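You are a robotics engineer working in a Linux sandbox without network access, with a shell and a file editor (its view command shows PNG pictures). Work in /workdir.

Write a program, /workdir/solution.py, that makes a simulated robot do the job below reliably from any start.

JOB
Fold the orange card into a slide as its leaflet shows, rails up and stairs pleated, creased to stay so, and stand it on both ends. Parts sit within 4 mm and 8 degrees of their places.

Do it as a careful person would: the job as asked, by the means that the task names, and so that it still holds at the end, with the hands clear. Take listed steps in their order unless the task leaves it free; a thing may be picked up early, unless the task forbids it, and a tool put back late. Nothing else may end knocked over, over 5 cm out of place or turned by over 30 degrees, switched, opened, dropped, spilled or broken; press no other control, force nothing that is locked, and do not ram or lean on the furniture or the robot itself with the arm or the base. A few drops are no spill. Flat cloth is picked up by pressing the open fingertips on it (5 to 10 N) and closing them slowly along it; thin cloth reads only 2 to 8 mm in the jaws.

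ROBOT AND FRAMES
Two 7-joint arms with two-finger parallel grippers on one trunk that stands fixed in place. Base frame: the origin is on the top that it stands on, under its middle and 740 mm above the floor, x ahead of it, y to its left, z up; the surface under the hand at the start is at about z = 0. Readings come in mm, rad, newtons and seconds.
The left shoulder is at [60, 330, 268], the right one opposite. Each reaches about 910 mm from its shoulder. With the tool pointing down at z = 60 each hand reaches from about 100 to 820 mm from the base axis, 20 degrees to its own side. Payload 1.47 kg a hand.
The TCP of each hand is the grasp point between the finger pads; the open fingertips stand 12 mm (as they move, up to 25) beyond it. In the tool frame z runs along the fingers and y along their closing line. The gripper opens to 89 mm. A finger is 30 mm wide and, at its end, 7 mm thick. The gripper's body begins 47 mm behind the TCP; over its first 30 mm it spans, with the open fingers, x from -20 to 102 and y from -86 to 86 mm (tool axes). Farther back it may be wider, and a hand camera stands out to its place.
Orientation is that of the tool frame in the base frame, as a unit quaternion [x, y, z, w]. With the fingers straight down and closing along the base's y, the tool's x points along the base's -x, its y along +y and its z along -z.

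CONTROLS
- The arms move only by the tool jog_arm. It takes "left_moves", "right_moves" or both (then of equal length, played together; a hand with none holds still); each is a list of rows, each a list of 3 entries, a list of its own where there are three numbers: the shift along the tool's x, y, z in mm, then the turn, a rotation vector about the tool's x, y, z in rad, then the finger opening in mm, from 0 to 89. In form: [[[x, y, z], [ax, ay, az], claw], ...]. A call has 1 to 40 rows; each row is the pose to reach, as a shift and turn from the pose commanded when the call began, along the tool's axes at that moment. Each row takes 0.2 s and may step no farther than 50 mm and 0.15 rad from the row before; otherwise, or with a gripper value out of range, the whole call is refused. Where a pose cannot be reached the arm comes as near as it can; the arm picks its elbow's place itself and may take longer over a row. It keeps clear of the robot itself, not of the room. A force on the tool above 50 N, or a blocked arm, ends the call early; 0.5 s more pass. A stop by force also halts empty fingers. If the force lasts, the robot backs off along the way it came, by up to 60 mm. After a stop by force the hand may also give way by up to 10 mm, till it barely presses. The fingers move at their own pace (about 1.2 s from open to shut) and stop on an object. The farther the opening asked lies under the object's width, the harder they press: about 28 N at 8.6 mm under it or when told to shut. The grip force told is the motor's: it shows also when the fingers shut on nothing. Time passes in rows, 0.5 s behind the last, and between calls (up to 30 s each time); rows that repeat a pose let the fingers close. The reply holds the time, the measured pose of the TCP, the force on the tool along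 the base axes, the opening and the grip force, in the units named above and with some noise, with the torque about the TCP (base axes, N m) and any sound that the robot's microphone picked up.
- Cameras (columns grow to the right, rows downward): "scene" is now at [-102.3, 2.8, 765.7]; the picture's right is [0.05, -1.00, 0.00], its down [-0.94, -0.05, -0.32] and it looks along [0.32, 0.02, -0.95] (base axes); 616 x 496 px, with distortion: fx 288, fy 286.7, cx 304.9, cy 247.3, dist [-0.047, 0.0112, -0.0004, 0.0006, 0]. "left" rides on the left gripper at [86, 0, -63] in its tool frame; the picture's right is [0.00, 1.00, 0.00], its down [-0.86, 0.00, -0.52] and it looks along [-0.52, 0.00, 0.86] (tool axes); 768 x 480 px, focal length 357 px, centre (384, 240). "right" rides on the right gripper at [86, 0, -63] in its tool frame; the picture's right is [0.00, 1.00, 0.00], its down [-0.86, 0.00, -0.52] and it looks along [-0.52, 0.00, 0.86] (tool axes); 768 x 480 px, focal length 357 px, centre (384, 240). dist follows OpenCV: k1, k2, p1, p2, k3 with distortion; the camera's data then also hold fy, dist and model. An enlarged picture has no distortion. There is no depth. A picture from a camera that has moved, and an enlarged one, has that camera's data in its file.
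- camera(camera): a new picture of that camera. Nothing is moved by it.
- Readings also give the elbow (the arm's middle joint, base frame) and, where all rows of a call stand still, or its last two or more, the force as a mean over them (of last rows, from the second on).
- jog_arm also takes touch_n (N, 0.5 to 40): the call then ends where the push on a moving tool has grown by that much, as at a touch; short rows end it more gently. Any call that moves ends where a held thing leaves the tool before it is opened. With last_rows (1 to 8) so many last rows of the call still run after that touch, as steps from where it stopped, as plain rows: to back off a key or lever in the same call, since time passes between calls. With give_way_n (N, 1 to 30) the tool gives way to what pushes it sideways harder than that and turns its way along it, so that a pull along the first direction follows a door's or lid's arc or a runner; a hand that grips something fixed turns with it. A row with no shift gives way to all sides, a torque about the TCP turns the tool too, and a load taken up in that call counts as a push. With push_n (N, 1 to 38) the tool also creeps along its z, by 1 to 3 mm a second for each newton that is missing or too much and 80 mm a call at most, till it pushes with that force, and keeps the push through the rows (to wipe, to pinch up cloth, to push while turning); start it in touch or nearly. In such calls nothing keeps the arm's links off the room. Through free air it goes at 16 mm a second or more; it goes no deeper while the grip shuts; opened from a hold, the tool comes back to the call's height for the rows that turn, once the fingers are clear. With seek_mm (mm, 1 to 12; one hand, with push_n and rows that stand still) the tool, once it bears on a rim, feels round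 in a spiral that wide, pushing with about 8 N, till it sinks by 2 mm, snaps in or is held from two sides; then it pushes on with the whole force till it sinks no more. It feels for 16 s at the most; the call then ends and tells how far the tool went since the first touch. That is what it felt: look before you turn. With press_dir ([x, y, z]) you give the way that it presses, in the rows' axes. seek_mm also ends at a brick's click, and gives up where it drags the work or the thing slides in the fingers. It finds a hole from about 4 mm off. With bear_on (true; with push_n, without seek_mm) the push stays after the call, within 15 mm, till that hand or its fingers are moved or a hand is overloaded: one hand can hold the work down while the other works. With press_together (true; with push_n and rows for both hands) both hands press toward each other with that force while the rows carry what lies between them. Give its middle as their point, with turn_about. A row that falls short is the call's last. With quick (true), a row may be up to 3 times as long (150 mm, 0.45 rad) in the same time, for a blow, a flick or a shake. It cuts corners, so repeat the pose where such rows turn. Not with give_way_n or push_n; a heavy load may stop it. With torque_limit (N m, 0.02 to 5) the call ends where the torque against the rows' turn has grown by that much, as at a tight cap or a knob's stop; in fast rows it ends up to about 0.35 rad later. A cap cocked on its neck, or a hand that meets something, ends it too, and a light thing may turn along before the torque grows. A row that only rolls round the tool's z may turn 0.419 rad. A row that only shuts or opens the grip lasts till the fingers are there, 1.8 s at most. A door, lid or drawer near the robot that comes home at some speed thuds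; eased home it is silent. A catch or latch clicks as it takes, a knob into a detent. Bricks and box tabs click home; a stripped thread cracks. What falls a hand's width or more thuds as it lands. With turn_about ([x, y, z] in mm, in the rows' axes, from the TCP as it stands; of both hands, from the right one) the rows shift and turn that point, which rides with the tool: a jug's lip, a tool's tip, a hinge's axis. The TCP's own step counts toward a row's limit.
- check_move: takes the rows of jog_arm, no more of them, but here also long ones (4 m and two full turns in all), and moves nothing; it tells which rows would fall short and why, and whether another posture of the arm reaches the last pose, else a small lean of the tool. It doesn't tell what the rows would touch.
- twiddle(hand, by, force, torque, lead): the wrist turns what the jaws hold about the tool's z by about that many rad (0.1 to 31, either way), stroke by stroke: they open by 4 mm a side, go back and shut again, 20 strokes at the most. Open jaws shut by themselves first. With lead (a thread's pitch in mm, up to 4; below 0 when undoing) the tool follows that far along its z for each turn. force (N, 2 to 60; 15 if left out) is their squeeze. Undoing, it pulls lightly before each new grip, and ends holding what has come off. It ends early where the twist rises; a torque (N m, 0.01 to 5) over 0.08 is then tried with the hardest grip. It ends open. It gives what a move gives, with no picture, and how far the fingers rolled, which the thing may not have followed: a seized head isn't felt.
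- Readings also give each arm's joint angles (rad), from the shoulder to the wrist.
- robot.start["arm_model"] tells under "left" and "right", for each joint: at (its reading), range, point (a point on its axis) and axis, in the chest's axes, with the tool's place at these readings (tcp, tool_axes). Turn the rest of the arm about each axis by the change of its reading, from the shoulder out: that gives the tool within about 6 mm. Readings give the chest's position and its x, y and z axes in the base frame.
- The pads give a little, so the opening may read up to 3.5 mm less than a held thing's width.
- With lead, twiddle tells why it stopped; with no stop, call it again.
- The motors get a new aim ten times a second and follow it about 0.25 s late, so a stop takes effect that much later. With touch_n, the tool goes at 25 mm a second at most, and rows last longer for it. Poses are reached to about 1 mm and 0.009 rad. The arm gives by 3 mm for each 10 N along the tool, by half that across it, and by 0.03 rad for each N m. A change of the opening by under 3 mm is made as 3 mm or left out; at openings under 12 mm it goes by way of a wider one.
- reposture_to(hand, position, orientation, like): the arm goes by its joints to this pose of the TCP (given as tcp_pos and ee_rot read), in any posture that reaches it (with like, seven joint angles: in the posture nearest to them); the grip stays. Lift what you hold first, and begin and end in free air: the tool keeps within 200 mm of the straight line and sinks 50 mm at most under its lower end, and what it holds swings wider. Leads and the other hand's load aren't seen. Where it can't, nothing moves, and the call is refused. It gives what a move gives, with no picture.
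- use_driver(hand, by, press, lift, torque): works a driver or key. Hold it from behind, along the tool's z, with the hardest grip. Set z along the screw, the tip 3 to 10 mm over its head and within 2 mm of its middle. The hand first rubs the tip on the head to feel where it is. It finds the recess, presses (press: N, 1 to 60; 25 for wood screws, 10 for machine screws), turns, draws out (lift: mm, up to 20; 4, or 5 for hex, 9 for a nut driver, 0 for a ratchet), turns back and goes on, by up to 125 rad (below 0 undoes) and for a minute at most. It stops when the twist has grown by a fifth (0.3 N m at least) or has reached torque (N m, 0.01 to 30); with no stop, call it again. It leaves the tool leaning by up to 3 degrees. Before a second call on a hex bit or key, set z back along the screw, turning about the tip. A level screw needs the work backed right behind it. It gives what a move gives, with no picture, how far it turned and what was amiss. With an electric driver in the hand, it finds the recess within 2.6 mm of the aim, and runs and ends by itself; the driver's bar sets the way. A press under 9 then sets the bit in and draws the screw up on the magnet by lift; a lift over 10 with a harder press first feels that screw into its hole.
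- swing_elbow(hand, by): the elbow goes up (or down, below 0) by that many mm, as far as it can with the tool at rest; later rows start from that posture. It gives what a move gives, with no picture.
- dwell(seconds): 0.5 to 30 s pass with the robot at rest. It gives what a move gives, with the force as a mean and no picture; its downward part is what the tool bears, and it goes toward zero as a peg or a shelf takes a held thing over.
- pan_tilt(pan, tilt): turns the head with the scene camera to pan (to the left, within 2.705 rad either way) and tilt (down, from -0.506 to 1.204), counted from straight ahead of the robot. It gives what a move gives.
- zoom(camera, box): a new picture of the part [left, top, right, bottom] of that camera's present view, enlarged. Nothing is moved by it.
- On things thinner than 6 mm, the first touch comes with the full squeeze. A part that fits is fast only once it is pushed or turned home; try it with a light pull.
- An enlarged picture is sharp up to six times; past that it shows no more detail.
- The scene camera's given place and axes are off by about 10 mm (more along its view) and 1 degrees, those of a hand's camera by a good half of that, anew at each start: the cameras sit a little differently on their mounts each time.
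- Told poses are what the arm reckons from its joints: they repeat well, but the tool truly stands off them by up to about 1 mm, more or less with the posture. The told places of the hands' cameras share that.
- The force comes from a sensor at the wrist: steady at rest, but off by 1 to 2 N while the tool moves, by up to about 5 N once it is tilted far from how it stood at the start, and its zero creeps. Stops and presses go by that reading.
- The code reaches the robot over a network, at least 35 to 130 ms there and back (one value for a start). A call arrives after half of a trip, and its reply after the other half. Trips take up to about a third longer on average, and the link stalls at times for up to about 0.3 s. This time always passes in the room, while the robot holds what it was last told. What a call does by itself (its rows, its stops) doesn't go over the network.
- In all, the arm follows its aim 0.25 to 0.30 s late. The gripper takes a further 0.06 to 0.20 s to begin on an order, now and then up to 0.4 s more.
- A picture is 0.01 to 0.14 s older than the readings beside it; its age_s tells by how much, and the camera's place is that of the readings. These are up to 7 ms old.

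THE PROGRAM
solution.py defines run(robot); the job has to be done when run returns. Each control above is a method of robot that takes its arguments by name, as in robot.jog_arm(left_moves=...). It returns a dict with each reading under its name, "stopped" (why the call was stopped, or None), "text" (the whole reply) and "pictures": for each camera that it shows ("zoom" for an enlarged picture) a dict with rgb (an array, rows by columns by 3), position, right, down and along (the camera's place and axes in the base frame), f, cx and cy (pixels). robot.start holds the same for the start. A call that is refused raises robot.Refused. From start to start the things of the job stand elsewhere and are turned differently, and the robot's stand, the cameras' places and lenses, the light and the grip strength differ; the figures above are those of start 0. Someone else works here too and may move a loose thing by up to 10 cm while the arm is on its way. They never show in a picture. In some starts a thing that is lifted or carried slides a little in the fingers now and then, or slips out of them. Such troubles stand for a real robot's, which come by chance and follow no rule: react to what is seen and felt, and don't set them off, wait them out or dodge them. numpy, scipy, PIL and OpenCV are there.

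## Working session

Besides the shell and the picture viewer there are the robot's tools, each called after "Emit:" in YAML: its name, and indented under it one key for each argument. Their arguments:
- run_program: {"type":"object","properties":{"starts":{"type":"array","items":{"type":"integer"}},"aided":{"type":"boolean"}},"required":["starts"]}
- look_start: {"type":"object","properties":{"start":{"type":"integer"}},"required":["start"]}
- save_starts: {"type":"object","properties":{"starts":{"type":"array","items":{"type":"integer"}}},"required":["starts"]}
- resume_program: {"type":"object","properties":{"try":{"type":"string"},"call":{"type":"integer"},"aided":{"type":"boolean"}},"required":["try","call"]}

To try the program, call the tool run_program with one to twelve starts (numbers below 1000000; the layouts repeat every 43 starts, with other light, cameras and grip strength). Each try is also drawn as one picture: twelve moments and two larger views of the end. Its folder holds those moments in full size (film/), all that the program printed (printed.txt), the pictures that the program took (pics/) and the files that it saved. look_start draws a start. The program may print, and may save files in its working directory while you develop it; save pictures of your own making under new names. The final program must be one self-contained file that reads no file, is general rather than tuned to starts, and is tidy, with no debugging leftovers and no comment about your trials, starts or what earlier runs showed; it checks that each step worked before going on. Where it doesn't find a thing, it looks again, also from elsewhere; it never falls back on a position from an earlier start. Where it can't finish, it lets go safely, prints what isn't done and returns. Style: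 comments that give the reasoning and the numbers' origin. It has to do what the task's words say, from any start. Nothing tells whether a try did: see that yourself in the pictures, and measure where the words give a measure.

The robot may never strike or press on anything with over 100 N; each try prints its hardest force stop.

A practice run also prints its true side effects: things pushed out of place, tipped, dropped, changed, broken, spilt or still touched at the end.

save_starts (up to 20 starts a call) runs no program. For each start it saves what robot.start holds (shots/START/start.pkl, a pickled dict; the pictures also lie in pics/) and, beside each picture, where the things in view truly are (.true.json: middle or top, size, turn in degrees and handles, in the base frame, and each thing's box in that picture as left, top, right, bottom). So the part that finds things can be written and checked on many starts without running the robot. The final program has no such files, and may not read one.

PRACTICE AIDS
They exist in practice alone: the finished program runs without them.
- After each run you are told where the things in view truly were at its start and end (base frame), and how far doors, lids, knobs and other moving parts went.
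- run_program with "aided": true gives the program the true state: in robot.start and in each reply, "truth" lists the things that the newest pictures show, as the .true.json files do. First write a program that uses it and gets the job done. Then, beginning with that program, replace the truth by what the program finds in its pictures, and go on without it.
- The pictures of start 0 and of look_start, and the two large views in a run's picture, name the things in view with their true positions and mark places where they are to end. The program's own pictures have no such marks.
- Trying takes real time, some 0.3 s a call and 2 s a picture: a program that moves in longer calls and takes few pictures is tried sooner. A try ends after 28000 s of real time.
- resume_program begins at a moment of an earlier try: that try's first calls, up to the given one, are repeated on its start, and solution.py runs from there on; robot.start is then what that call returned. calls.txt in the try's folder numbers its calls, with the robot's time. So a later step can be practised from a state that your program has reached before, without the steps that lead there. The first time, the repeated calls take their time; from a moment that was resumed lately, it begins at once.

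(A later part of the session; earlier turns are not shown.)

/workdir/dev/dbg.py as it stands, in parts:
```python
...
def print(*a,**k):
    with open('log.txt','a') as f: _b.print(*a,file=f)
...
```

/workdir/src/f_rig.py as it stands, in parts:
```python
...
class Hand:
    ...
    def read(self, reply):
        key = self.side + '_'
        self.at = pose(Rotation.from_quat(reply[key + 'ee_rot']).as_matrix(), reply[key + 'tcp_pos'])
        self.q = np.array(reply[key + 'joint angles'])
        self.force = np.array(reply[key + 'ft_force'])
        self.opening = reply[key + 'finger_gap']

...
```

```bash
cd /workdir; cat src/g_plan.py src/h_fetch.py
```

```text
# ------------------------------------------------------------------------------- planning on the table

STRADDLE = 171.         # here the 30 mm fingers, astride the strip, touch the rails' ends
LANDING = 176.          # they come down 5 mm short of them
BALANCE = 149.          # the flat card's centre of area
GYRATION = 85.          # and the mean distance of its area from there
BITE = 22.              # how deep the chute's foot is pinched
JAWS = 20.              # the opening for that
OVERHANG = 22.          # how far the finger under it is to clear the table's edge
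FLAT_RIM = rim_points(28.)[1]
FLAT_RIM = FLAT_RIM[(abs(FLAT_RIM[:, 1]) > HALF + 1) | (FLAT_RIM[:, 0] < 1)
                    | (FLAT_RIM[:, 0] > CUTS[1]) & (abs(FLAT_RIM[:, 1]) > HALF - 1) | (FLAT_RIM[:, 0] > CUTS[-1] - 1)]


def openings(x):
    """The openings astride the card, 82 mm wide at the rails and 48 mm behind them: to come down, and to steer it
    without squeezing it."""
    return (89., 84.) if x < CUTS[1] else (58., 50.)


def astride(x, facing, height=0., landing=False):
    """The tool in the flat card's frame, fingers on both sides of the card, their tips so high over the table."""
    return shift(x) @ fingers_at(Z * (height - THICK / 2), -Z, facing * X, openings(x)[not landing])


def leading(tools, leads):
    """The tools turned through the play of the 30 mm fingers with 2 mm to spare, anticlockwise for a lead of 1."""
    return tools @ turn(-Z, leads * 2 / 30)


def foot_pinch(facing, depth=BITE):
    """The tool in the card's frame, pinching the chute's foot by its faces."""
    return fingers_at(X * depth, X, facing * Y)


def pinch_way(frame, facing):
    return [frame @ foot_pinch(facing, -60), frame @ foot_pinch(facing), shift(z=50) @ frame @ foot_pinch(facing)]


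def overhang(room, frames):
    """By how much the finger under the chute's foot would clear the table's edge."""
    return room.beyond_edge(apply(frames, np.array([[BITE, 16, 0], [BITE, -16, 0]]))).min(-1)


def hand_room(room, tools, gap):
    """How clear the gripper is, in each of the poses, of things and of the table."""
    balls = hand_balls(gap)
    centres = apply(tools, balls[:, :3])
    return np.minimum((room.to_things(centres) - balls[:, 3]).min(-1),
                      (room.to_table(centres) - balls[:, 3])[..., FINGER_BALLS:].min(-1))


def choose_pinch(rig, frame, margin=MARGIN / 2):
    """The hand and the side for its camera with which the chute's foot is best pinched where it is, if any."""
    options = []
    for hand, facing in itertools.product(rig.hands, (1, -1)):
        way = pinch_way(frame, facing)
        if hand_room(rig.room, way[1], JAWS) > margin:
            options += [(worth, hand, facing) for worth, _ in rig.postures(hand, way, JAWS)[:1]]
    return max(options, key=lambda option: option[0], default=None)


class Stroke:
    """One go of a hand: its mode, the card's frames, how the fingers lead the card in each, and a posture to begin in."""

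    def __init__(self, mode, frames, leads, posture):
        self.mode, self.frames, self.leads, self.posture = mode, frames, leads, posture
        self.hand, self.facing, self.place = mode
        self.first = LANDING if self.place == STRADDLE else self.place

    def landing(self, height, frame=None):
        return (self.frames[0] if frame is None else frame) @ astride(self.first, self.facing, height, landing=True)

    def seats(self):
        return leading(astride(self.place, self.facing), self.leads)

    def way(self):
        tools = self.frames @ self.seats()
        return [self.landing(ABOVE), self.landing(0), *tools, shift(z=ABOVE) @ tools[-1]]


ABOVE = 100.                            # a stroke begins and ends so high over the card
PLACES = (50., 90., 130., STRADDLE, 210., 245., 275.)       # where the fingers may be astride
STEP, SPIN = 12., np.radians(4)         # the moves of the search, and the size of its cells
RELAY = 400.                            # a further stroke weighs as much as so many mm of way
LIFTED = -1
REVERSAL = 60.                          # and so does a change of the fingers' lead, which is inexact
STATE = np.dtype([('frame', float, (4, 4)), ('mode', int), ('q', float, 7), ('lead', int), ('cost', float), ('parent', int)])


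class Search:
    """A best-first search for strokes that bring the chute's foot out over the open edge; the first is in none of the
    barred modes.

    Fingers astride the card can move it sideways and turn it, and at the rails' ends push it chute first; they cannot
    pull it. Between mast, arm and leaflet only few postures get through, so a state holds the arm's posture besides
    the card's frame and the mode (hand, side of the camera, place). Between strokes the mode is LIFTED."""

    def __init__(self, rig, frame, barred=()):
        self.rig, self.room, self.seen = rig, rig.room, set()
        self.modes = list(itertools.product(rig.hands, (1, -1), PLACES))
        self.barred = np.array([mode in barred for mode in self.modes])
        self.signs, self.places, self.gaps = np.transpose([(hand.sign, x, openings(x)[0]) for hand, _, x in self.modes])
        self.seats = np.array([astride(place, facing) for _, facing, place in self.modes])
        # The card may start out closer to something than it is to come later.
        self.least = np.clip(self.room.to_things(apply(frame, FLAT_RIM)).min() - 1, 1, MARGIN / 2)
        self.start = np.array([(frame, LIFTED, np.zeros(7), 0, 0, -1)], STATE)

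    def tools(self, states):
        return states['frame'] @ leading(self.seats[states['mode']], states['lead'])

    def keys(self, states):
        """A number for each state's cell. Cells between strokes are three times as coarse, and ignore the posture."""
        frames, down = states['frame'], (states['mode'] != LIFTED)[:, None]
        spot = np.c_[(frames @ shift(STRADDLE))[:, :2, 3] / STEP, heading(frames) / SPIN] / np.where(down, 1, 3)
        cells = np.c_[spot, states['mode'], down * states['q'][:, :5:2] / 1.5, overhang(self.room, frames) > OVERHANG]
        return np.floor(cells).astype(int) @ np.cumprod([1, 256, 256, 128, 32, 8, 8, 8])

    def unseen(self, states):
        """The cheapest state of each cell that the search has not been in."""
        states = states[np.argsort(states['cost'])]
        keys, first = np.unique(self.keys(states), return_index=True)
        return states[first[[key not in self.seen for key in keys.tolist()]]]

    def follow(self, states, heights, rounds=3):
        """Takes the arms through the heights over each state, and gives the least room that they have on the way."""
        clear = np.full(len(states), np.inf)
        for hand, gap, height in itertools.product(self.rig.hands, set(self.gaps), heights):
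            own = ((self.signs == hand.sign) & (self.gaps == gap))[states['mode']] & (clear > MARGIN)
            tools = shift(z=height) @ self.tools(states[own])
            q, miss = hand.arm.solve(tools, states['q'][own], rounds)
            follows = (miss < 1) & (abs(q - states['q'][own]).max(-1) < (.4 if rounds == 3 else 7))
            room = np.minimum(self.rig.clearance(hand, q, gap, working=True), MARGIN + 100 * hand.arm.room(q).min(-1) - 3)
            clear[own], states['q'][own] = np.minimum(clear[own], follows * room), q
        return clear

    def possible(self, states):
        """Those states in which card and gripper have room and the table is under the fingers and the card's middle."""
        frames, tools = states['frame'], self.tools(states)
        inland = -np.maximum(self.room.beyond_edge(tools[:, :3, 3]), self.room.beyond_edge((frames @ shift(STRADDLE))[:, :3, 3]))
        good = (self.room.to_things(apply(frames, FLAT_RIM)).min(-1) > self.least) & (inland > 45)
        for gap in set(self.gaps):
            own = good & (self.gaps == gap)[states['mode']]
            good[own] = hand_room(self.room, tools[own], gap) > MARGIN
        return states[good]

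    def priced(self, states, clear, length):
        """Those states that the arm can take. Their way counts for more where less than 35 mm are free."""
        card = self.room.to_things(apply(states['frame'], FLAT_RIM)).min(-1)
        states['cost'] += length * ((np.maximum(35 - np.array([clear, card]), 0) / 10) ** 2).sum(0)
        return states[clear > MARGIN]

    def landings(self, states, seeds=24):
        states = np.repeat(states, len(self.modes))
        states['mode'] = np.arange(len(states)) % len(self.modes)
        # The light last steps give way between the fingers and steer worst.
        states['cost'] += RELAY * (1 + (self.places[states['mode']] > CUTS[4]))
        states = np.repeat(self.possible(states[(states['parent'] > 0) | ~self.barred[states['mode']]]), seeds)
        states['q'] = self.rig.hands[0].arm.seeds(len(states), self.rig.random)
        states = states[self.follow(states, [ABOVE], 20) > MARGIN]
        return self.priced(states, self.follow(states, np.linspace(ABOVE, 0, 4)), 4 * STEP)

    def moves(self, states):
        steps = np.array(list(itertools.product((0, -1), (0, 1, -1), (0, 1, -1)))[1:])
        states, steps = np.repeat(states, len(steps)), np.tile(steps, (len(states), 1))
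        place = self.places[states['mode']]
        states['frame'] = states['frame'] @ shift(place) @ on_table(*(steps * (STEP, STEP, SPIN)).T) @ shift(-place)
        # The card lags in the fingers if they have to give it a torque against the table's friction (per unit of that).
        ahead, aside, spin = (steps * (STEP, STEP, SPIN)).T
        aside = aside + spin * (BALANCE - place)
        torque = (GYRATION ** 2 * spin + (BALANCE - place) * aside) / np.linalg.norm([ahead, aside, GYRATION * spin], axis=0)
        # The rails' ends, 65 mm apart, take a small torque without any lag.
        lead = np.where(abs(torque) > 30, np.sign(torque), states['lead'] * (ahead == 0))
        states['cost'] += STEP * (np.linalg.norm(steps, axis=1) + (torque / GYRATION) ** 2)
        states['cost'] += REVERSAL * abs(lead - states['lead']) * abs(states['lead'])
        states['lead'] = lead
        states = self.possible(self.unseen(states[(steps[:, 0] == 0) | (place == STRADDLE)]))
        return self.priced(states, self.follow(states, [0]), STEP)

    def lifts(self, states):
        lifted = states.copy()
        lifted['mode'], lifted['lead'] = LIFTED, 0
        new = [key not in self.seen for key in self.keys(lifted).tolist()]
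        return lifted[new][self.follow(states[new], np.linspace(0, ABOVE, 4)[1:]) > MARGIN]

    def strokes(self):
        """The strokes of the cheapest plan; none if there is no plan."""
        waiting, passed = self.start, []
        while len(waiting):
            missing = np.maximum(OVERHANG - overhang(self.room, waiting['frame']), 0)
            # Overrating what is still to go makes the search much shorter, and its plans little longer.
            bound = waiting['cost'] + 3 * missing + RELAY * ((waiting['mode'] == LIFTED) & (missing > 0))
            due = bound < bound.min() + 5 * STEP
            now, waiting, missing = waiting[due], waiting[~due], missing[due]
            passed.append(now.copy())
            now['parent'], lifted = sum(map(len, passed)) - len(now) + np.arange(len(now)), now['mode'] == LIFTED
            for state in now[lifted & (missing == 0)]:
                if choose_pinch(self.rig, state['frame'], 2 * MARGIN):
                    return self.traced(np.concatenate(passed), state['parent'])
            new = self.unseen(np.concatenate([self.landings(now[lifted]), self.moves(now[~lifted]), self.lifts(now[~lifted])]))
            self.seen.update(self.keys(new).tolist())
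            waiting = np.concatenate([waiting, new])
        return []

    def traced(self, states, last):
        chain = [last]
        while states['parent'][chain[-1]] >= 0:
            chain.append(states['parent'][chain[-1]])
        parts = [states[list(part)] for _, part in itertools.groupby(chain[::-1], lambda k: states['mode'][k])]
        return [Stroke(self.modes[part['mode'][0]], part['frame'], part['lead'], part['q'][0]) for part in parts[1::2]]


# ------------------------------------------------------------------------------------ fetching the card

FOUND = .7              # a fit holds if so much of the card's visible outline is where it should be
SURE = .88              # and with so much, no panel of the stairs can be amiss


def lying(mm):
    """How far off a card on the table may be, if its middle is known to so many mm."""
    return np.array([mm, mm, .3, .002, .002, mm / 200])


def shifted(a, b):
    """The farthest that an end of the card lies apart in two frames."""
    ends = np.outer([0, CUTS[-1]], X)
    return np.linalg.norm(apply(a, ends) - apply(b, ends), axis=-1).max()


def look_around(rig):
    views = []
    for pan in (1.4, -1.4, 0.):
        rig.note(rig.robot.pan_tilt(pan=pan, tilt=1.2))
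        views.append(rig.view('scene'))
    return views


def locate(rig, views):
    """Searches the whole table for the flat card."""
    for view in views[::-1]:
        frame, score = find_flat_card(view)
        card = Card(frame).fitted(views, lying(12), reach=20)
        if score > .4 and card.match > FOUND:
            rig.card = card.learn()
            return
    raise Trouble('the flat card is not to be seen')


def relocate(rig):
    for hand in rig.hands:
        rig.park(hand)
    views = look_around(rig)
    locate(rig, views)
    return views


def still_there(rig, camera, mm):
    """Looks whether the card lies within so many mm of where it is believed to, and refines its place."""
    card = rig.card.fitted([rig.view(camera)], lying(mm / 2), reach=mm)
    if card.match < FOUND or shifted(card.frame, rig.card.frame) > 2 * mm:
        return False
    rig.card = card
    return True


def sight_fingertips(hand, views):
    """Far views leave a hand camera's shift and tilt confused by some mm. The open fingers' tips settle that: they are
    the top of the two patches that are black in all views."""
    view, camera = views[0], views[0].camera
    brightest = np.max([view.rgb for view in views], (0, 3))
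    labels, _ = ndimage.label(brightest < .4 * np.median(brightest))
    seen = []
    for half in np.array_split(labels[-5], 2):
        rows, columns = np.nonzero(labels == np.bincount(half[half > 0], minlength=1).argmax())
        seen += [columns[rows < rows.min() + 4].mean(), rows.min()]
    tips = apply(view.hands[hand], np.array([[13.4, y, tip(hand.opening)] for y in (-50, 50)]))
    offsets = camera.offset + np.vstack([np.zeros(6), 1e-3 * np.eye(6)])
    shown, *nudged = view.pixels(apply(inv(view.told @ twist(offsets)), tips)).reshape(7, 4)
    rates = (nudged - shown).T * 1e3
    if abs(seen - shown).max() < 30:
        gain = camera.cover @ rates.T @ np.linalg.inv(rates @ camera.cover @ rates.T + 2 ** 2 * np.eye(4))
        camera.offset, camera.cover = camera.offset + gain @ (seen - shown), camera.cover - gain @ rates @ camera.cover


def study(rig, hand):
    """Looks at the card from three sides with a hand's camera, which tells the card's place apart from the camera's
    error, and gives the views. The head watches that nobody moves the card meanwhile; if so, there are none."""
    middle = (rig.card.frame @ shift(STRADDLE))[:3, 3]
    inland = np.arctan2(*-rig.room.outward[1::-1])
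    views, taken = [rig.view('scene')], []
    for angle, far in itertools.product(hand.sign * np.array([.2, 1, -.6, 1.8, -1.4, 2.6, -2.2]), (230, 130)):
        spot = on_table(*middle[:2], inland + angle) @ fingers_at(X * far + Z * (HOVER + 20), -Z, X, 89)
        if len(taken) < 3 and angle not in taken:
            with suppress(NoWay):
                rig.reach(hand, [spot], 89)
                views.append(rig.view(hand.side))
                taken.append(angle)
    rig.park(hand)
    views.append(rig.view('scene'))
    # Each camera has its own colour cast.
    rig.cameras[hand.side].wood = commonest([view.from_above()[rig.room.bare] for view in views[1:-1]], .1, 1.1)
    before, after = (rig.card.fitted([view], lying(5)) for view in (views[0], views[-1]))
    card = rig.card.fitted(views, lying(8), reach=20)
    if min(card.match, after.match) < FOUND or shifted(before.frame, after.frame) > 3:
        return []
    rig.card = card.learn()
    sight_fingertips(hand, views[1:-1])
    return views[1:-1]


def survey(rig):
    """Maps the table and finds the card: first roughly, so as to move the arms out of the head's view, then again, and
    last with the hands' cameras. They see what the arms hide from the head, and how far the leaflet leans back."""
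    for hand in rig.hands:
        if hand.at[2, 3] < HOVER:
            rig.go(hand, at_height(hand.aim, HOVER + 20))
    views = look_around(rig)
    rig.room = Room(views)
    for _ in range(4):
        later = relocate(rig)
        # Pictures that show the card somewhere else would put an orange thing on the map.
        views = (views if views and rig.card.fitted(views, lying(1)).match > FOUND else []) + later
        rig.room = Room(views, flat_outline(rig.card.frame))
        close = list(itertools.takewhile(len, (study(rig, hand) for hand in rig.hands)))
        if len(close) == 2:
            rig.room = Room(views + close[0] + close[1], flat_outline(rig.card.frame))
            return
        views = []
    raise Trouble('the card does not lie still')


def land(rig, stroke):
    """Comes down astride the card till the fingers feel the table. Tells whether the card was still there."""
    hand = stroke.hand
    # Someone may move the card while the arm is on its way, so the last look is from just above it.
    for height in (ABOVE, 25):
        rig.go(hand, stroke.landing(height, rig.card.frame))
        if not still_there(rig, hand.side, 10):
            return False
    rig.go(hand, stroke.landing(5, rig.card.frame), mm=8)
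    if not rig.play(hand, route([hand.aim, stroke.landing(-4, rig.card.frame)], mm=1), touch_n=2):
        raise NoWay('the fingers did not get down to the table')
    return True


def shove(rig, stroke):
    """Takes the card through the stroke. Tells whether it is in sight afterwards."""
    hand, (wide, snug) = stroke.hand, openings(stroke.place)
    rig.park(rig.other(hand))
    rig.reach(hand, stroke.way(), wide, stroke.posture)
    try:
        if not land(rig, stroke):
            return False
        frame, seats = rig.card.frame, stroke.seats()
        # The fingers must stay within the card's thickness of the table, so they slide on it with a light push.
        level = shift(z=hand.at[2, 3] - stroke.landing(0, frame)[2, 3] + .5)
        rig.play(hand, [level @ frame @ astride(stroke.first, stroke.facing)] * 3, snug)
        way = [hand.aim, level @ frame @ seats[0], *(level @ stroke.frames @ seats)[1:]]
        rig.play(hand, route(way, mm=6, rad=.03), push_n=3)
        rig.settle()
        rig.card = Card(at_height(hand.aim @ inv(seats[-1]), THICK / 2))
        rig.play(hand, [shift(z=1) @ hand.aim] * 2, wide)
    finally:
        rig.go(hand, at_height(hand.aim, stroke.landing(ABOVE)[2, 3]))
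    return still_there(rig, hand.side, 20)


def take(rig, hand, facing):
    """Pinches the chute's foot where it juts over the edge, and lifts the card."""
    rig.park(rig.other(hand))
    rig.reach(hand, pinch_way(rig.card.frame, facing), JAWS)
    if not still_there(rig, 'scene', 6) or overhang(rig.room, rig.card.frame) < OVERHANG / 3:
        return False
    before, pinch, lifted = pinch_way(rig.card.frame, facing)
    rig.go(hand, before)
    stopped = rig.play(hand, route([before, pinch], mm=5), touch_n=4)
    if not stopped and rig.pinch(hand):
        rig.card = Card(inv(foot_pinch(facing)), holder=hand)
        rig.go(hand, lifted, mm=10)
        return True
    rig.grip(hand, JAWS)
    rig.go(hand, before, mm=10)
    return False


def fetch(rig):
    """Shoves the card to the table's open edge and takes it there."""
    survey(rig)
    barred = []
    for _ in range(16):
        frame, seen = rig.card.frame, True
        with suppress(NoWay):       # the searches draw other postures each time
            if pinch := overhang(rig.room, frame) > OVERHANG / 2 and choose_pinch(rig, frame):
                if take(rig, *pinch[1:]):
                    return
                seen = False
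            elif strokes := Search(rig, frame, barred).strokes():
                barred.append(strokes[0].mode)
                seen = shove(rig, strokes[0])
            else:
                barred = []
                survey(rig)
        if not seen:
            relocate(rig)
        if shifted(frame, rig.card.frame) > STEP:
            barred = []
    raise Trouble('the card does not get to the edge')
```

```bash
cd /workdir; cat dev/dbg.py; cat dev/mk2.sh dev/log.sh dev/brief.sh dev/stat.py; ls runs | tail -20; ls runs/068_start28 | head -50
```

```text
# ---- development wrappers
import builtins as _b
def print(*a,**k):
    with open('log.txt','a') as f: _b.print(*a,file=f)
import time as _time, pickle as _pickle
np.set_printoptions(precision=1, suppress=True, linewidth=200)
_NAMES=['platform','top riser','upper tread','middle riser','lower tread','bottom riser','far rail','near rail']
_T={'n':0,'last':None,'truth':{}}
_note=Rig.note
def _note2(self,reply):
    _T['last']=reply
    t=reply.get('truth')
    for th in ((t['things'] if isinstance(t,dict) else t) or []): _T['truth'][th['name'].replace('orange card slide ','')]=th
    r=_note(self,reply)
    if r and 'as much as was asked' not in r: print('   stopped:',r[:160])
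    tx=reply.get('text') or ''
    if 'short' in tx or 'reach' in tx: print('   text:',' '.join(l for l in tx.splitlines() if 'short' in l or 'reach' in l)[:300])
    return r
Rig.note=_note2
_view=Rig.view
def _view2(self,name):
    cam=self.robot.camera
    def spy(**k):
        r=cam(**k); t=r.get('truth')
        for th in ((t['things'] if isinstance(t,dict) else t) or []): _T['truth'][th['name'].replace('orange card slide ','')]=th
        return r
    class R:
        def __getattr__(s,a): return spy if a=='camera' else getattr(real,a)
    real=self.robot; self.robot=R()
    try: return _view(self,name)
    finally: self.robot=real
Rig.view=_view2
def _overlay(view,card):
    im=view.rgb.astype(np.uint8).copy()
    P=inv(view.frame)@view.hands.get(card.holder,np.eye(4))@card.frame@panel_frames(card.folds,card.anchor)
    panel,place,normal=outline_points(view,P)
    if len(panel):
        for p in view.pixels(apply(P[panel],place[:,None])[:,0]): cv2.circle(im,tuple(np.int32(np.round(p)).tolist()),1,(0,255,0),-1)
    return im
_fitted=Card.fitted
def _fitted2(self,views,*a,**k):
    sd=lambda h: getattr(h,'side',None)
    with open('fits.pkl','ab') as f: _pickle.dump(dict(n=_T['n']+1,card=(self.frame,self.folds,self.anchor,sd(self.holder)),a=a,k=k,truth=dict(_T['truth']),views=[dict(told=v.told,balls=v.balls,hands={sd(h):p for h,p in v.hands.items()},cam=(id(v.camera),v.camera.offset,v.camera.cover,v.camera.wood)) for v in views]),f)
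    c=_fitted(self,views,*a,**k); _T['n']+=1; t=_T['truth']; err=''
    P=views[-1].hands.get(c.holder,np.eye(4))@c.frame@panel_frames(c.folds,c.anchor)
    if 'orange card slide' in t: err='chute err %s'%(apply(P[0],np.array([[80.,0,0]]))[0]-t['orange card slide']['centre'])
    if 'bottom riser' in t: err+=' end err %s'%(apply(P[6],np.array([[330.,0,0]]))[0]-t['bottom riser']['centre'])
    step=inv(self.frame)@c.frame
    print(' fit%d t%.0f n%d match %.2f moved %s %s %s'%(_T['n'],_T['last']['time_s'],len(views),c.match,step[:3,3],np.degrees(rotvec(step)),err))
    if abs(c.folds).max()>10: print('     folds',c.folds,'true',[t.get(n,{}).get('now') for n in _NAMES] if t else '')
    keep=[(cam,cam.offset) for cam,_,_ in getattr(c,'mounts',[])]
    for cam,off,_ in getattr(c,'mounts',[]): cam.offset=off
    cv2.imwrite('fit%02d.jpg'%_T['n'],_overlay(views[-1],c)[...,::-1])
    for cam,off in keep: cam.offset=off
    return c
Card.fitted=_fitted2
class _Count:
    def __init__(s,robot,n=0): s.real=robot; _T['calls']=n
    def __getattr__(s,a):
        f=getattr(s.real,a)
        if a in ('start','Refused'): return f
        def g(*x,**k):
            try: r=f(*x,**k)
            except s.real.Refused as e: print("   refused",a,str(e)[:150]); raise
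            _T["calls"]+=1; return r
        return g
class _P(_pickle.Pickler):
    def persistent_id(s,o):
        if isinstance(o,type) and globals().get(o.__name__) is o and o.__module__==Rig.__module__: return ('c',o.__name__)
        if isinstance(o,_Count): return ('r',)
        if isinstance(o,np.ndarray) and o.nbytes>1e6:
            import os; f=os.path.abspath('big%x_%d.npy'%(id(o),o.size))
            if not os.path.exists(f): np.save(f,o.astype(np.float16) if o.dtype==np.float32 else o)
            return ('b',f)
def _restore(robot,path):
    n=int(path.split('ck')[-1][:-4]); r=_Count(robot,n)
    class U(_pickle.Unpickler):
        def persistent_load(s,p):
            if p[0]=='b': x=np.load(p[1]); return x.astype(np.float32) if x.dtype==np.float16 else x
            return globals()[p[1]] if p[0]=='c' else r
    _T['last']=robot.start
    return U(open('/workdir/runs/'+path,'rb')).load()
def _log(f,name):
    def g(*a,**k):
        if _T.get('ck') and 'plan' not in name: _P(open('ck%d.pkl'%_T['calls'],'wb')).dump(a)
        t=_time.process_time(); print('>',name,[getattr(x,'side',x) for x in a[1:] if not isinstance(x,(np.ndarray,list,Stroke))],'t%.0f'%_T['last']['time_s'],'call',_T.get('calls')); r=f(*a,**k)
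        return r
    return g
for _n in ['study','shove','take','relocate','stand','survey']:
    if _n in globals(): globals()[_n]=_log(globals()[_n],_n)
for _c,_ms in ((Chute,['__init__','start_rail','crease_rail','bend_platform']),(Stairs,['__init__','pleat','hand_over'])):
    for _m in _ms: setattr(_c,_m,_log(getattr(_c,_m),_m))

def _guard(f):
    def g(robot):
        import traceback
        try: f(robot)
        except Exception as e:
            print(''.join(l for l in traceback.format_exc().splitlines(True) if '~~' not in l and '^^' not in l and 'r=f(*a' not in l and ', in g' not in l)[-900:]); _b.print('FAILED',repr(e)[:200])
    return g
def _trace(rig,cam,every=4,pics=False):
    """splits follow() into pieces and prints the true folds"""
    def follow(hand,poses):
        for i in range(0,len(poses),every):
            p=poses[i:i+every]; rig.play(hand,p+p[-1:]); r=rig.robot.camera(camera=cam); t={th['name'].replace('orange card slide ','') :th for th in (r['truth']['things'] if isinstance(r['truth'],dict) else r['truth'])}
            print('   ',i+len(p),[t.get(n,{}).get('now') for n in _NAMES],'gaps',[h.opening for h in rig.hands],'F',hand.force,'M',_T['last'][hand.side+'_ft_torque'],'off %.1f %.3f'%apart(hand.at,hand.aim))
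    rig.follow=follow

def _peek(rig,cam):
    """prints the true folds at each hold"""
    old=rig.wait
    def wait(s):
        old(s)
        if s>2:
            r=rig.robot.camera(camera=cam() if callable(cam) else cam); t={th['name'].replace('orange card slide ','') :th for th in (r['truth']['things'] if isinstance(r['truth'],dict) else r['truth'])}
            print('    held',[t.get(n,{}).get('now') for n in _NAMES],'gaps',[h.opening for h in rig.hands],'F',[h.force for h in rig.hands])
    return wait

_strokes=Search.strokes
def _strokes2(self):
    t=_time.process_time(); r=_strokes(self)
    print('  plan cpu %.0f'%(_time.process_time()-t))
    for k in r:
        a,b=k.frames[0],k.frames[-1]
        print('   stroke',k.hand.side,k.facing,round(k.place),'n',len(k.frames),'from',a[:2,3],'%.0f'%np.degrees(heading(a)),'to',b[:2,3],'%.0f'%np.degrees(heading(b)),'over %.0f'%overhang(self.room,b))
    return r
Search.strokes=_strokes2
#!/bin/bash
cd /workdir; cat src/[a-z]_*.py "$@" > solution.py; python3 -m py_compile solution.py && echo built $(wc -l < solution.py)
#!/bin/bash
# dev/log.sh [lines] [run]
d=${2:-$(ls -d /workdir/runs/* | tail -1)}; echo $d; cut -c1-170 $d/log.txt | tail -${1:-40}
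#!/bin/bash
# dev/brief.sh run_dir : compact log
cut -c1-170 $1/log.txt | awk '/^ fit/{if(f!="")print f,e; f=$1" "$5; m=$0; sub(/.*moved/,"",m); sub(/chute.*/,"",m); e=m; next} /folds/{sub(/ *folds/,""); print f,e,$0; f=""; next} {if(f!="")print f,e; f=""; print}' | sed 's/  */ /g; s/\[<<run.*>\]//'
import re,glob,sys,numpy as np
np.set_printoptions(precision=1,suppress=True,linewidth=160)
E={}
for f in sorted(glob.glob('/workdir/runs/%s*/log.txt'%sys.argv[1])):
    L=open(f).read().splitlines(); ph=''; sl=[]
    for a,b in zip(L,L[1:]+['']):
        if a.startswith('>'): ph=' '.join(a.split()[1:3]); ph=ph if 'pleat' in ph else ph.split()[0]; k=0
        m=re.search(r'n(\d) match (\S+) moved \[(.*?)\] \[(.*?)\]',a)
        if m and ph not in('study','shove','relocate','take','survey'):
            mv=np.array(m.group(3).split(),float); r=np.array(m.group(4).split(),float); k+=1
            if (np.hypot(*mv[:2])>2 or abs(r[2])>1.2) and not(ph=='stand' and k==2): sl.append('%s %s %.1f'%(ph,mv[:2],r[2]))
            m2=re.search(r'folds \[(.*?)\] true \[(.*?)\]',b)
            if m2: E.setdefault(ph+(str(k) if ph=='stand' else ''),[]).append(np.array(m2.group(1).split(),float)-np.array(eval('['+m2.group(2).replace('None','np.nan')+']')))
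    print(f.split('/')[-2],sl)
for k,v in E.items(): print(k.ljust(12),np.nanmean(v,0),np.nanstd(v,0))
061_start28
061_start29
062_start26
063_start23
064_start21
065_start21
066_start21
067_start23
068_start0
068_start1
068_start18
068_start2
068_start20
068_start22
068_start26
068_start27
068_start28
068_start3
068_start31
068_start6
big7fe3d3a42eb0_6300000.npy
big7fe3d3bf4270_6300000.npy
big7fe3d3bf7750_6300000.npy
calls.txt
ck0.pkl
ck102.pkl
ck133.pkl
ck149.pkl
ck165.pkl
ck181.pkl
ck197.pkl
ck208.pkl
ck225.pkl
ck23.pkl
ck231.pkl
ck237.pkl
ck43.pkl
ck66.pkl
ck8.pkl
ck89.pkl
film.png
fit01.jpg
fit02.jpg
fit03.jpg
fit04.jpg
fit05.jpg
fit06.jpg
fit07.jpg
fit08.jpg
fit09.jpg
fit10.jpg
fit11.jpg
fit12.jpg
fit13.jpg
fit14.jpg
fit15.jpg
fit16.jpg
fit17.jpg
fit18.jpg
fit19.jpg
fit20.jpg
fit21.jpg
fit22.jpg
fit23.jpg
fit24.jpg
fit25.jpg
fit26.jpg
fit27.jpg
fit28.jpg
fit29.jpg
```

```bash
cd /workdir; dev/brief.sh runs/068_start28 | tail -32; echo ------; dev/brief.sh runs/068_start1 | tail -45
```

```text
fit17 1.00 [-0.2 0.4 -0.7] [-0.4 -0.6 -0.4] [-0.1 -0. -0.1 -0. -0. -0.2 0.1 90.9] true [-0.3, -0.0, -0.0, 0.0, -0.0, -0.0, 0.0, 87.8]
> crease_rail [1] t338 call 181
fit18 1.00 [ 0. 0.6 -0.5] [-0.5 -0.2 -0.2] [-0.1 -0. -0.1 -0. -0. -0.2 65.7 90.4] true [-0.3, -0.0, -0.0, -0.0, -0.0, -0.0, 65.9, 87.8]
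fit19 0.97 [-0.2 -0.5 0.1] [0.5 0.3 0.4] [-0.2 -0.1 -0.1 0.1 0.1 -0.2 88. 91.6] true [-0.3, -0.0, -0.0, -0.0, -0.0, -0.0, 89.0, 87.8]
> bend_platform [] t382 call 197
fit20 1.00 [ 0.1 0.2 -0.6] [-0.5 -0.5 -0.4] [-0.2 -0.1 -0.1 0.1 0.1 -0.2 87.8 91.2] true [-0.3, -0.0, -0.0, -0.0, -0.0, -0.0, 89.0, 87.8]
> __init__  t419 call 208
fit21 0.99 [-3.8 -2.7 -1.4] [ 0.7 -0.3 0.5] [-49.7 0.4 0.4 -0.3 0.1 -0.2 87.8 91.2] true [-49.5, -0.2, -0.1, -0.0, -0.0, -0.0, 89.0, 87.8]
> hand_over [182.0] t441 call 225
fit22 1.00 [0.4 3. 0.1] [ 0.2 0.1 -0.5] [-49.9 0. -0.5 -0.3 0.1 -0.2 87.8 91.2] true [-49.5, -0.2, -0.1, -0.0, -0.0, -0.0, 89.0, 87.8]
> hand_over [176.5] t449 call 231
fit23 0.73 [ 0.1 -0.1 0.6] [ 2.4 0.4 -0.1] [-49.9 -0.2 -0.1 -0.2 0.1 -0.2 87.8 91.2] true [-32.9, -0.2, -0.1, -0.0, -0.0, -0.0, 89.0, 87.8]
fit24 0.70 [-0.3 -3.9 0.7] [ 2.4 0.4 -0.8] [-49.8 -0.2 -0.1 -0.3 0.1 -0.2 87.8 91.2] true [-32.9, -0.2, -0.1, -0.0, -0.0, -0.0, 89.0, 87.8]
[array([-0.8, -0.6, 0.9, 2.1, 2. , 1.5, -0.1]), array([-2.2, 0.7, 2.2, 2.2, 1.1, 1.4, -0.1])]
> pleat [1] t456 call 237
fit25 0.55 [ 0.8 0.4 -1. ] [-0.5 -0.3 -0.4] [-49.9 -82.8 0. -0.2 0. -0.1 87.8 91.2] true [-30.9, -84.0, 0.5, -0.1, -0.0, -0.0, 89.0, 87.8]
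fit26 0.54 [ 1.5 2.4 -0.8] [-0.5 -0.2 -0.7] [-49.9 -82.8 0.1 -0.1 -0.1 -0.2 87.8 91.2] true [-30.9, -84.0, 0.5, -0.1, -0.0, -0.0, 89.0, 87.8]
fit27 0.54 [ 0.9 0.6 -1. ] [-0.5 -0.3 -0.4] [-49.9 -82.8 0. -0.2 -0.1 -0.2 87.8 91.2] true [-30.9, -84.0, 0.5, -0.1, -0.0, -0.0, 89.0, 87.8]
fit28 0.29 [-1.4 -0.1 -0.9] [-0.6 -0.3 0.4] [-49.9 -45.8 0. -0.2 0.1 -0.2 87.8 91.2] true [-30.9, -84.0, 0.5, -0.1, -0.0, -0.0, 89.0, 87.8]
fit29 0.30 [-0.7 -1.7 -0.8] [-0.5 -0.3 0.9] [-49.9 -47.9 -0.1 -0.4 0. -0.2 87.8 91.2] true [-30.9, -84.0, 0.5, -0.1, -0.0, -0.0, 89.0, 87.8]
Traceback (most recent call last):
 File "solution.py", line 1793, in run
 st=Stairs(rig); print([h.q for h in rig.hands]); st.pleat_all()
 File "solution.py", line 1553, in pleat_all
 self.look(doubtful=range(max(1, fold - 2), fold + 1))
 File "solution.py", line 1512, in look
 return inspect(self.rig, [self.rig.view(self.holder.side)], mm, bend, doubtful)
 File "solution.py", line 1332, in inspect
 raise Trouble('the card is not as it should be in the hand')
<run_path>.Trouble: the card is not as it should be in the hand

------
fit24 0.98 [-0. 1.7 -0.5] [-0.5 -0.3 -0.5] 
> crease_rail [1] t403 call 234
fit25 0.98 [ 0.4 -0.3 -0.1] [-0.8 0. -0.3] [-0.5 -0.3 -0. 0.1 0.2 0.2 66. -0.2] true [-0.6, -0.1, -0.0, -0.0, -0.0, -0.0, 64.9, 0.1]
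fit26 0.96 [-0.1 -1.1 0.1] [ 0.8 -0. 0.3] [-0.4 -0.3 -0.1 -0. 0. 0. 87.2 0.1] true [-0.5, -0.1, -0.0, -0.0, -0.0, -0.0, 85.8, 0.1]
> start_rail [-1] t447 call 250
fit27 0.97 [-0.2 -1.1 0. ] [-0.6 -0.1 0.3] [-0.4 -0.3 -0.1 -0. 0. 0. 86.4 0.1] true [-0.5, -0.1, -0.0, -0.0, -0.0, -0.0, 85.8, 0.1]
> crease_rail [-1] t486 call 266
fit28 0.94 [ 0.3 -0.7 0.1] [-0.7 -0.1 0.3] [-0.4 -0.3 -0.1 -0. 0. 0. 86. 65.8] true [-0.5, -0.1, -0.0, -0.0, -0.0, -0.0, 85.8, 65.6]
fit29 0.98 [-0.1 0.9 -0.3] [ 0.9 0. -0.1] [-0.4 -0.3 -0.1 -0.1 -0.1 -0. 86.6 88.4] true [-0.5, -0.1, -0.0, -0.0, -0.0, -0.0, 85.7, 88.3]
> bend_platform [] t529 call 282
fit30 0.94 [-0. -0.9 0.2] [-0.9 0. 0.2] [-0.4 -0.3 -0.1 -0.1 -0. -0. 85.9 88. ] true [-0.5, -0.1, -0.0, -0.0, -0.0, -0.0, 85.7, 88.3]
> __init__  t566 call 293
fit31 0.98 [-3.5 3.2 -1.5] [-0.6 -0.3 0.1] [-50.1 0.4 0.5 -0.6 -0. -0. 85.9 88. ] true [-50.0, -0.3, -0.1, -0.0, -0.0, -0.0, 85.7, 88.2]
> hand_over [182.0] t589 call 310
fit32 0.99 [ 1.8 -3.5 0.3] [0.4 0.1 0.5] [-50.4 -0.2 -0.5 -0.4 -0. -0. 85.9 88. ] true [-50.0, -0.3, -0.1, -0.0, -0.0, -0.0, 85.7, 88.2]
> hand_over [176.5] t598 call 316
fit33 0.56 [-0.6 -0.1 -0.7] [-0.2 -0.2 -0. ] [-50.4 0.1 -1.2 -0.4 -0. -0. 85.9 88. ] true [-40.1, -0.3, -0.1, -0.0, -0.0, -0.0, 85.7, 88.2]
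fit34 0.92 [-2.4 1.9 -0.6] [ 0. -0.1 -0.2] [-40.3 0.2 -1.4 -0.5 -0. -0. 85.9 88. ] true [-40.1, -0.3, -0.1, -0.0, -0.0, -0.0, 85.7, 88.2]
[array([-2.4, 0.6, 2.3, 2.2, 1.2, 1.5, -0.2]), array([-0.8, -0.6, 1. , 2.1, 2.1, 1.6, -0.1])]
> pleat [1] t605 call 322
fit35 0.98 [ 3.4 -1.2 -0.4] [-0.5 -0.1 0.1] [-37.7 -83.7 -0.1 -0.2 0.2 0.2 85.9 88. ] true [-38.3, -84.0, 0.4, -0.0, -0.0, -0.0, 85.7, 88.2]
> pleat [2] t636 call 331
fit36 0.96 [ 0.6 -1. -0.7] [ 0.1 -0.1 0.1] [-37.2 -85.1 87.5 0.1 0.2 0.2 85.9 88. ] true [-38.0, -85.0, 88.0, 0.2, -0.0, -0.0, 85.7, 88.2]
> pleat [3] t667 call 340
fit37 0.97 [ 0.2 -1.2 -0.7] [-0.1 -0.2 0.3] [-37.1 -85.1 85. -83.4 -0.1 0.3 85.9 88. ] true [-38.0, -85.4, 86.0, -83.6, -0.0, -0.0, 85.7, 88.2]
> pleat [4] t697 call 349
fit38 0.97 [ 0. -0.7 -0.6] [-0.1 -0.2 0.2] [-36.9 -86.3 88.2 -84.3 87.4 0. 85.9 88. ] true [-38.0, -86.5, 89.1, -84.5, 87.9, -0.1, 85.7, 88.2]
> pleat [5] t731 call 359
fit39 0.97 [-0.1 -0.3 -0.7] [ 0.1 -0.1 0.1] [-36.8 -86.7 89.1 -84.2 86.9 -82.7 85.9 88. ] true [-38.0, -86.3, 89.4, -84.5, 88.1, -83.5, 85.7, 88.2]
> hand_over [182.0] t767 call 369
fit40 0.85 [-0.2 1.7 0.4] [ 0.1 0.1 -0.4] [-36.8 -86.1 88.9 -83.2 86.7 -82.6 85.9 88. ] true [-42.7, -86.2, 89.3, -84.5, 88.1, -83.5, 85.7, 88.2]
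fit41 1.00 [-0.1 2.2 0.2] [ 0.1 0.1 -0.5] [-42.8 -86.2 88.9 -83.2 86.6 -82.6 85.9 88. ] true [-42.7, -86.2, 89.3, -84.5, 88.1, -83.5, 85.7, 88.2]
> stand [] t785 call 379
 refused reposture_to it found no way there; nothing moved
 refused reposture_to it found no way there; nothing moved
 refused reposture_to it found no way there; nothing moved
 refused reposture_to it found no way there; nothing moved
fit42 1.00 [ 0.7 -0.4 -0.1] [ 0.2 0. -0.1] [-43.8 -85.5 88.5 -82.9 86.4 -82.5 85.9 88. ] true [-43.6, -85.2, 88.5, -84.1, 87.8, -83.4, 85.7, 88.2]
fit43 1.00 [0.2 0.2 0.8] [-0. 0.2 0. ] [-44.2 -85.3 88.4 -82.7 86.5 -82.5 85.9 88. ] true [-43.6, -85.2, 88.5, -84.1, 87.8, -83.4, 85.7, 88.2]
fit44 0.99 [0. 0. 0.] [0. 0. 0.] [-42. -85.6 88.4 -82.4 86.5 -82.5 85.9 88. ] true [-41.4, -85.2, 88.5, -84.1, 87.8, -83.4, 85.7, 88.2]
fit45 1.00 [0. 0. 0.] [0. 0. 0.] [-41.6 -84.8 88.4 -82.2 86.5 -82.5 85.9 88. ] true [-40.9, -84.5, 88.5, -83.8, 87.8, -83.4, 85.7, 88.2]
fit46 1.00 [0. 0. 0.] [0. 0. 0.] [-41.2 -84. 88.4 -81.9 86.5 -82.5 85.9 88. ] true [-40.5, -83.8, 88.5, -83.4, 87.8, -83.4, 85.7, 88.2]
fit47 1.00 [0. 0. 0.] [0. 0. 0.] [-40.7 -83.2 88.4 -81.6 86.5 -82.5 85.9 88. ] true [-40.1, -83.0, 88.5, -83.1, 87.8, -83.4, 85.7, 88.2]
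fit48 0.97 [ 1.4 1.4 -1.2] [ 0.2 0. -0.2] [-40.4 -83. 89.4 -81.1 86.8 -83.2 85.9 88. ] true [-40.1, -81.6, 88.5, -82.3, 87.8, -83.4, 85.7, 88.2]
DONE 817.8
```

```bash
cd /workdir; for d in runs/068_*; do echo $d; grep -A7 '__init__ \[<<run.*Rig\|> __init__' $d/log.txt | tail -8 | grep -E '^ fit|^>' | cut -c1-150 | sed 's/  */ /g' | tail -4; done
```

```text
runs/068_start0
> hand_over [182.0] t441 call 235
 fit22 t449 n1 match 0.98 moved [0.1 1.5 0.2] [-0.1 0.2 -0.5] chute err [-0.7 -0.3 0. ] end err [-0.8 5.1 -3.1]
> hand_over [176.5] t449 call 241
 fit23 t456 n1 match 1.00 moved [0.3 0.5 0.3] [-0.2 0.2 -0.2] chute err [-0.1 0.8 -0.8] end err [-0.8 4.4 -0.8]
runs/068_start1
> hand_over [182.0] t589 call 310
 fit32 t598 n1 match 0.99 moved [ 1.8 -3.5 0.3] [0.4 0.1 0.5] chute err [-1.7 0.7 -0.2] end err [-2.1 3.2 -1.3]
> hand_over [176.5] t598 call 316
 fit33 t605 n1 match 0.56 moved [-0.6 -0.1 -0.7] [-0.2 -0.2 -0. ] chute err [ 7.7 0.4 -10.7] end err [-2.7 2.6 -1.1]
runs/068_start18
 fit25 t487 n1 match 1.00 moved [-1. -0.1 0.4] [-0. 0.2 0.1] chute err [ 0.3 -0.2 0.9] end err [-0.2 -0.3 0.4]
> pleat [1] t487 call 260
 fit26 t517 n1 match 1.00 moved [-0.3 -0.1 0.8] [0. 0.3 0.1] chute err [ 0.3 -1.2 0.6] end err [-0.2 -0.9 0.3]
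> pleat [2] t517 call 269
runs/068_start2
 fit21 t456 n1 match 1.00 moved [-0.5 -0. 0.2] [0.1 0.1 0.8] chute err [ 0. 1.4 -0.7] end err [ 0.2 3.3 -1.5]
> pleat [1] t456 call 243
 fit22 t485 n1 match 1.00 moved [ 0.2 -0. 0.3] [-0.3 0.2 -0.2] chute err [ 0. 0.3 -1.3] end err [-0.5 0.9 -1.5]
> pleat [2] t485 call 252
runs/068_start20
 fit21 t448 n1 match 1.00 moved [0.2 0.2 0.8] [0. 0.3 0.1] chute err [ 0.4 -0.7 0.8] end err [ 0.1 -0.1 -0.5]
> pleat [1] t448 call 236
 fit22 t478 n1 match 1.00 moved [-0.5 0.3 0.3] [0. 0.2 0.1] chute err [-0.1 -0.2 0.6] end err [-1.2 0. 0. ]
> pleat [2] t478 call 245
runs/068_start22
 fit25 t513 n1 match 1.00 moved [0.5 1.7 0.3] [-0.4 0.1 0.2] chute err [ 0.5 2.2 -0.5] end err [ 1. 1.2 -0.3]
> pleat [1] t513 call 279
 fit26 t542 n1 match 0.97 moved [-1.1 -0.4 0. ] [ 0. 0. -0.3] chute err [-0.1 1.3 -0.8] end err [-1. -0. -0.7]
> pleat [2] t542 call 288
runs/068_start26
 fit21 t445 n1 match 0.99 moved [ 0.1 -0.8 0.2] [-0.4 0.1 -0.1] chute err [-0.2 -1.3 -0.1] end err [ 0.7 -2.3 -0.2]
> pleat [1] t445 call 235
 fit22 t475 n1 match 0.99 moved [-0.1 -0.3 -0.1] [0. 0.1 0.6] chute err [ 0. -0.9 -0.3] end err [-0.2 -0.6 -0.8]
> pleat [2] t475 call 244
runs/068_start27
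 fit21 t454 n1 match 0.97 moved [1. 1.8 0.1] [-0.9 0.2 -1.5] chute err [ 1.2 -3. -0.6] end err [ 1.6 -7.1 -1.8]
> pleat [1] t454 call 236
 fit22 t484 n1 match 1.00 moved [-2.1 -0.8 -0.5] [ 0.5 -0.1 1.4] chute err [-0.2 -0.5 -1.4] end err [-0.3 -0.1 -0.9]
> pleat [2] t484 call 245
runs/068_start28
> hand_over [182.0] t441 call 225
 fit22 t449 n1 match 1.00 moved [0.4 3. 0.1] [ 0.2 0.1 -0.5] chute err [-2.1 0.5 -0.2] end err [-1.9 -0.2 -0.8]
> hand_over [176.5] t449 call 231
 fit23 t456 n1 match 0.73 moved [ 0.1 -0.1 0.6] [ 2.4 0.4 -0.1] chute err [ 13.2 2.7 -19. ] end err [-2.2 -1.4 -0.2]
runs/068_start3
> hand_over [182.0] t511 call 263
 fit25 t519 n1 match 0.97 moved [ 1.3 -0.9 0.1] [0.8 0.2 0. ] chute err [-0.7 0.7 0.1] end err [-1. 6. -0.7]
> hand_over [176.5] t519 call 269
 fit26 t526 n1 match 0.94 moved [-0.2 2. 0.7] [-0.2 0.3 -0.5] chute err [-1.5 0.1 0.1] end err [-1.9 5.4 1.8]
runs/068_start31
 fit27 t511 n1 match 0.99 moved [-2.5 2.6 -1.4] [-0.7 -0.3 -0.8] chute err [-0.6 -0.7 -0.9] end err [-0.4 -2.6 3. ]
> pleat [1] t511 call 273
 fit28 t541 n1 match 0.99 moved [ 0.9 -1.3 -0. ] [0.1 0. 0.6] chute err [ 0.2 -0.5 -1.1] end err [ 1.2 -1.8 -0.6]
> pleat [2] t541 call 282
runs/068_start6
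 fit34 t688 n1 match 1.00 moved [-1.9 -0.2 0.4] [0.1 0.2 1.1] chute err [-0.9 1.5 -0.1] end err [-1. 5.5 -0.4]
> pleat [1] t688 call 348
 fit35 t718 n1 match 1.00 moved [ 0.6 -0.1 0.1] [-0.1 0.1 -0.5] chute err [-0.4 0.4 -0.1] end err [-0.2 1.2 -0. ]
> pleat [2] t718 call 357
```

```bash
cd /workdir; cat > dev/seat.py <<'E'
import re,glob,sys,numpy as np
for f in sorted(glob.glob('/workdir/runs/%s*/log.txt'%sys.argv[1])):
    L=open(f).read().splitlines()
    I=[i for i,l in enumerate(L) if l.startswith('> pleat [1]')]
    if not I: continue
    i=I[0]; pre=[l for l in L[:i] if l.startswith(' fit')][-1]
    m=re.search(r'moved \[(.*?)\] \[(.*?)\] chute err \[(.*?)\]',pre)
    post=[l for l in L[i:] if 'folds' in l]; pf=[l for l in L[i:] if l.startswith(' fit')]
    if not m or not post: continue
    print(f.split('/')[-2].ljust(13),'seat',' '.join(m.group(1).split()),'err',' '.join(m.group(3).split()),'| after',re.search(r'moved \[(.*?)\]',pf[0]).group(1).split()[0],post[0].split('true')[1][:15])
E
python3 dev/seat.py 06[18]; python3 dev/seat.py 059
```

```text
061_start15   seat -0.1 0.1 0.6 err 0.3 -0.2 0.3 | after -0.3  [-47.9, -84.0,
061_start19   seat 0.6 -1.5 -1.2 err -0.5 0.3 -0.4 | after 0.8  [-44.0, -84.0,
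061_start21   seat -0.7 -1.2 0.3 err -0.3 -1.5 0.9 | after -1.1  [-48.3, -83.6,
061_start23   seat 0. 1.7 0.3 err 1.1 1.7 0.4 | after -0.4  [-47.6, -83.9,
061_start25   seat -0.2 -0.6 0.5 err -0.7 -1.1 -0.2 | after 0.5  [-48.4, -84.0,
061_start29   seat -2.2 -0.7 0.4 err 0.2 1.1 -0.2 | after 0.4  [-48.1, -83.6,
068_start0    seat 0.3 0.5 0.3 err -0.1 0.8 -0.8 | after -0.4  [-50.1, -84.0,
068_start1    seat -2.4 1.9 -0.6 err -4.3 2.4 -0.8 | after 3.4  [-38.3, -84.0,
068_start18   seat -1. -0.1 0.4 err 0.3 -0.2 0.9 | after -0.3  [-50.0, -84.0,
068_start2    seat -0.5 -0. 0.2 err 0. 1.4 -0.7 | after 0.2  [-50.1, -84.0,
068_start20   seat 0.2 0.2 0.8 err 0.4 -0.7 0.8 | after -0.5  [-49.9, -84.0,
068_start22   seat 0.5 1.7 0.3 err 0.5 2.2 -0.5 | after -1.1  [-49.9, -84.0,
068_start26   seat 0.1 -0.8 0.2 err -0.2 -1.3 -0.1 | after -0.1  [-49.7, -84.0,
068_start27   seat 1. 1.8 0.1 err 1.2 -3. -0.6 | after -2.1  [-50.4, -82.7,
068_start28   seat -0.3 -3.9 0.7 err 12.6 -2.5 -18.9 | after 0.8  [-30.9, -84.0,
068_start3    seat -0.2 2. 0.7 err -1.5 0.1 0.1 | after 0.3  [-50.1, -84.0,
068_start31   seat -2.5 2.6 -1.4 err -0.6 -0.7 -0.9 | after 0.9  [-50.1, -84.0,
068_start6    seat -1.9 -0.2 0.4 err -0.9 1.5 -0.1 | after 0.6  [-50.1, -84.0,
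059_start10   seat 2.9 -2.4 0.2 err 2.5 -1.8 0. | after -1.6  [-47.9, -83.8,
059_start11   seat -1.9 -1. 0. err -0.4 0.9 -0.8 | after 1.2  [-48.1, -84.0,
059_start12   seat 1.8 -2.7 0.3 err 1.8 -2.6 0.2 | after -1.7  [-48.0, -83.4,
059_start13   seat -0.6 1.7 -0.2 err -1.2 1.2 -0.7 | after 0.3  [-47.8, -84.0,
059_start17   seat -3.1 1.1 0.5 err -1.2 2.2 -0.1 | after 1.3  [-47.9, -84.0,
059_start24   seat 1.5 -2.4 0.2 err 2.4 -2.7 0.4 | after -1.4  [-48.5, -82.6,
059_start30   seat -1.6 -0.7 0.7 err -0.7 1.6 -1. | after 1.4  [-47.6, -84.0,
059_start4    seat -2.7 -3.2 0.1 err -0.9 1.6 -1.2 | after 1.1  [-48.0, -83.5,
059_start7    seat -1. -0.2 0.3 err 0.7 -0.2 0.2 | after -0.1  [-48.0, -84.0,
059_start8    seat -0.2 3. -0.3 err -0.4 -1.6 -0.4 | after -1.  [-48.2, -83.8,
```

```bash
cd /workdir; ls runs/056_start6 | grep -v '^fit\|^ck' ; tail -12 runs/056_start6/calls.txt | cut -c1-260; tail -14 runs/056_start6/log.txt | cut -c1-220; grep -l "left the\|leaves the\|slipped" runs/*/log.txt runs/*/printed.txt 2>/dev/null
```

```text
big7f5b556e8390_6300000.npy
big7f5b556eac10_6300000.npy
big7f5b55776fd0_6300000.npy
calls.txt
film.png
log.txt
printed.txt
solution.py
371 756.7 s jog_arm
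372 758.3 s jog_arm
373 759.7 s jog_arm
374 760.9 s jog_arm
375 762.8 s jog_arm
376 762.9 s camera
377 766.3 s reposture_to
378 767.7 s reposture_to
379 769.8 s reposture_to
380 771.2 s reposture_to
381 774.1 s reposture_to
382 775.4 s reposture_to
> stand [] t771 call 380
   stopped: stopped (left hand): the held thing left the tool; the commanded pose is now the measured one
Traceback (most recent call last):
  File "solution.py", line 1649, in run
    pass_to_setter(rig,st); stand(rig); print('DONE',_T['last']['time_s'])
  File "solution.py", line 1494, in stand
    rig.travel(hand, [q for _, q in setting_postures(rig, hand)], level=True)
  File "solution.py", line 784, in travel
    self.repose(hand, q)
  File "solution.py", line 796, in repose
    raise Trouble(f'the {hand.side} arm was stopped on its way: {stopped}')
<run_path>.Trouble: the left arm was stopped on its way: stopped (left hand): the held thing left the tool; the commanded pose is now the measured one

runs/056_start6/log.txt
runs/061_start15/log.txt
runs/009_start0/printed.txt
runs/010_start0/printed.txt
runs/011_start0/printed.txt
runs/013_start0/printed.txt
runs/026_start26/printed.txt
runs/056_start6/printed.txt
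```

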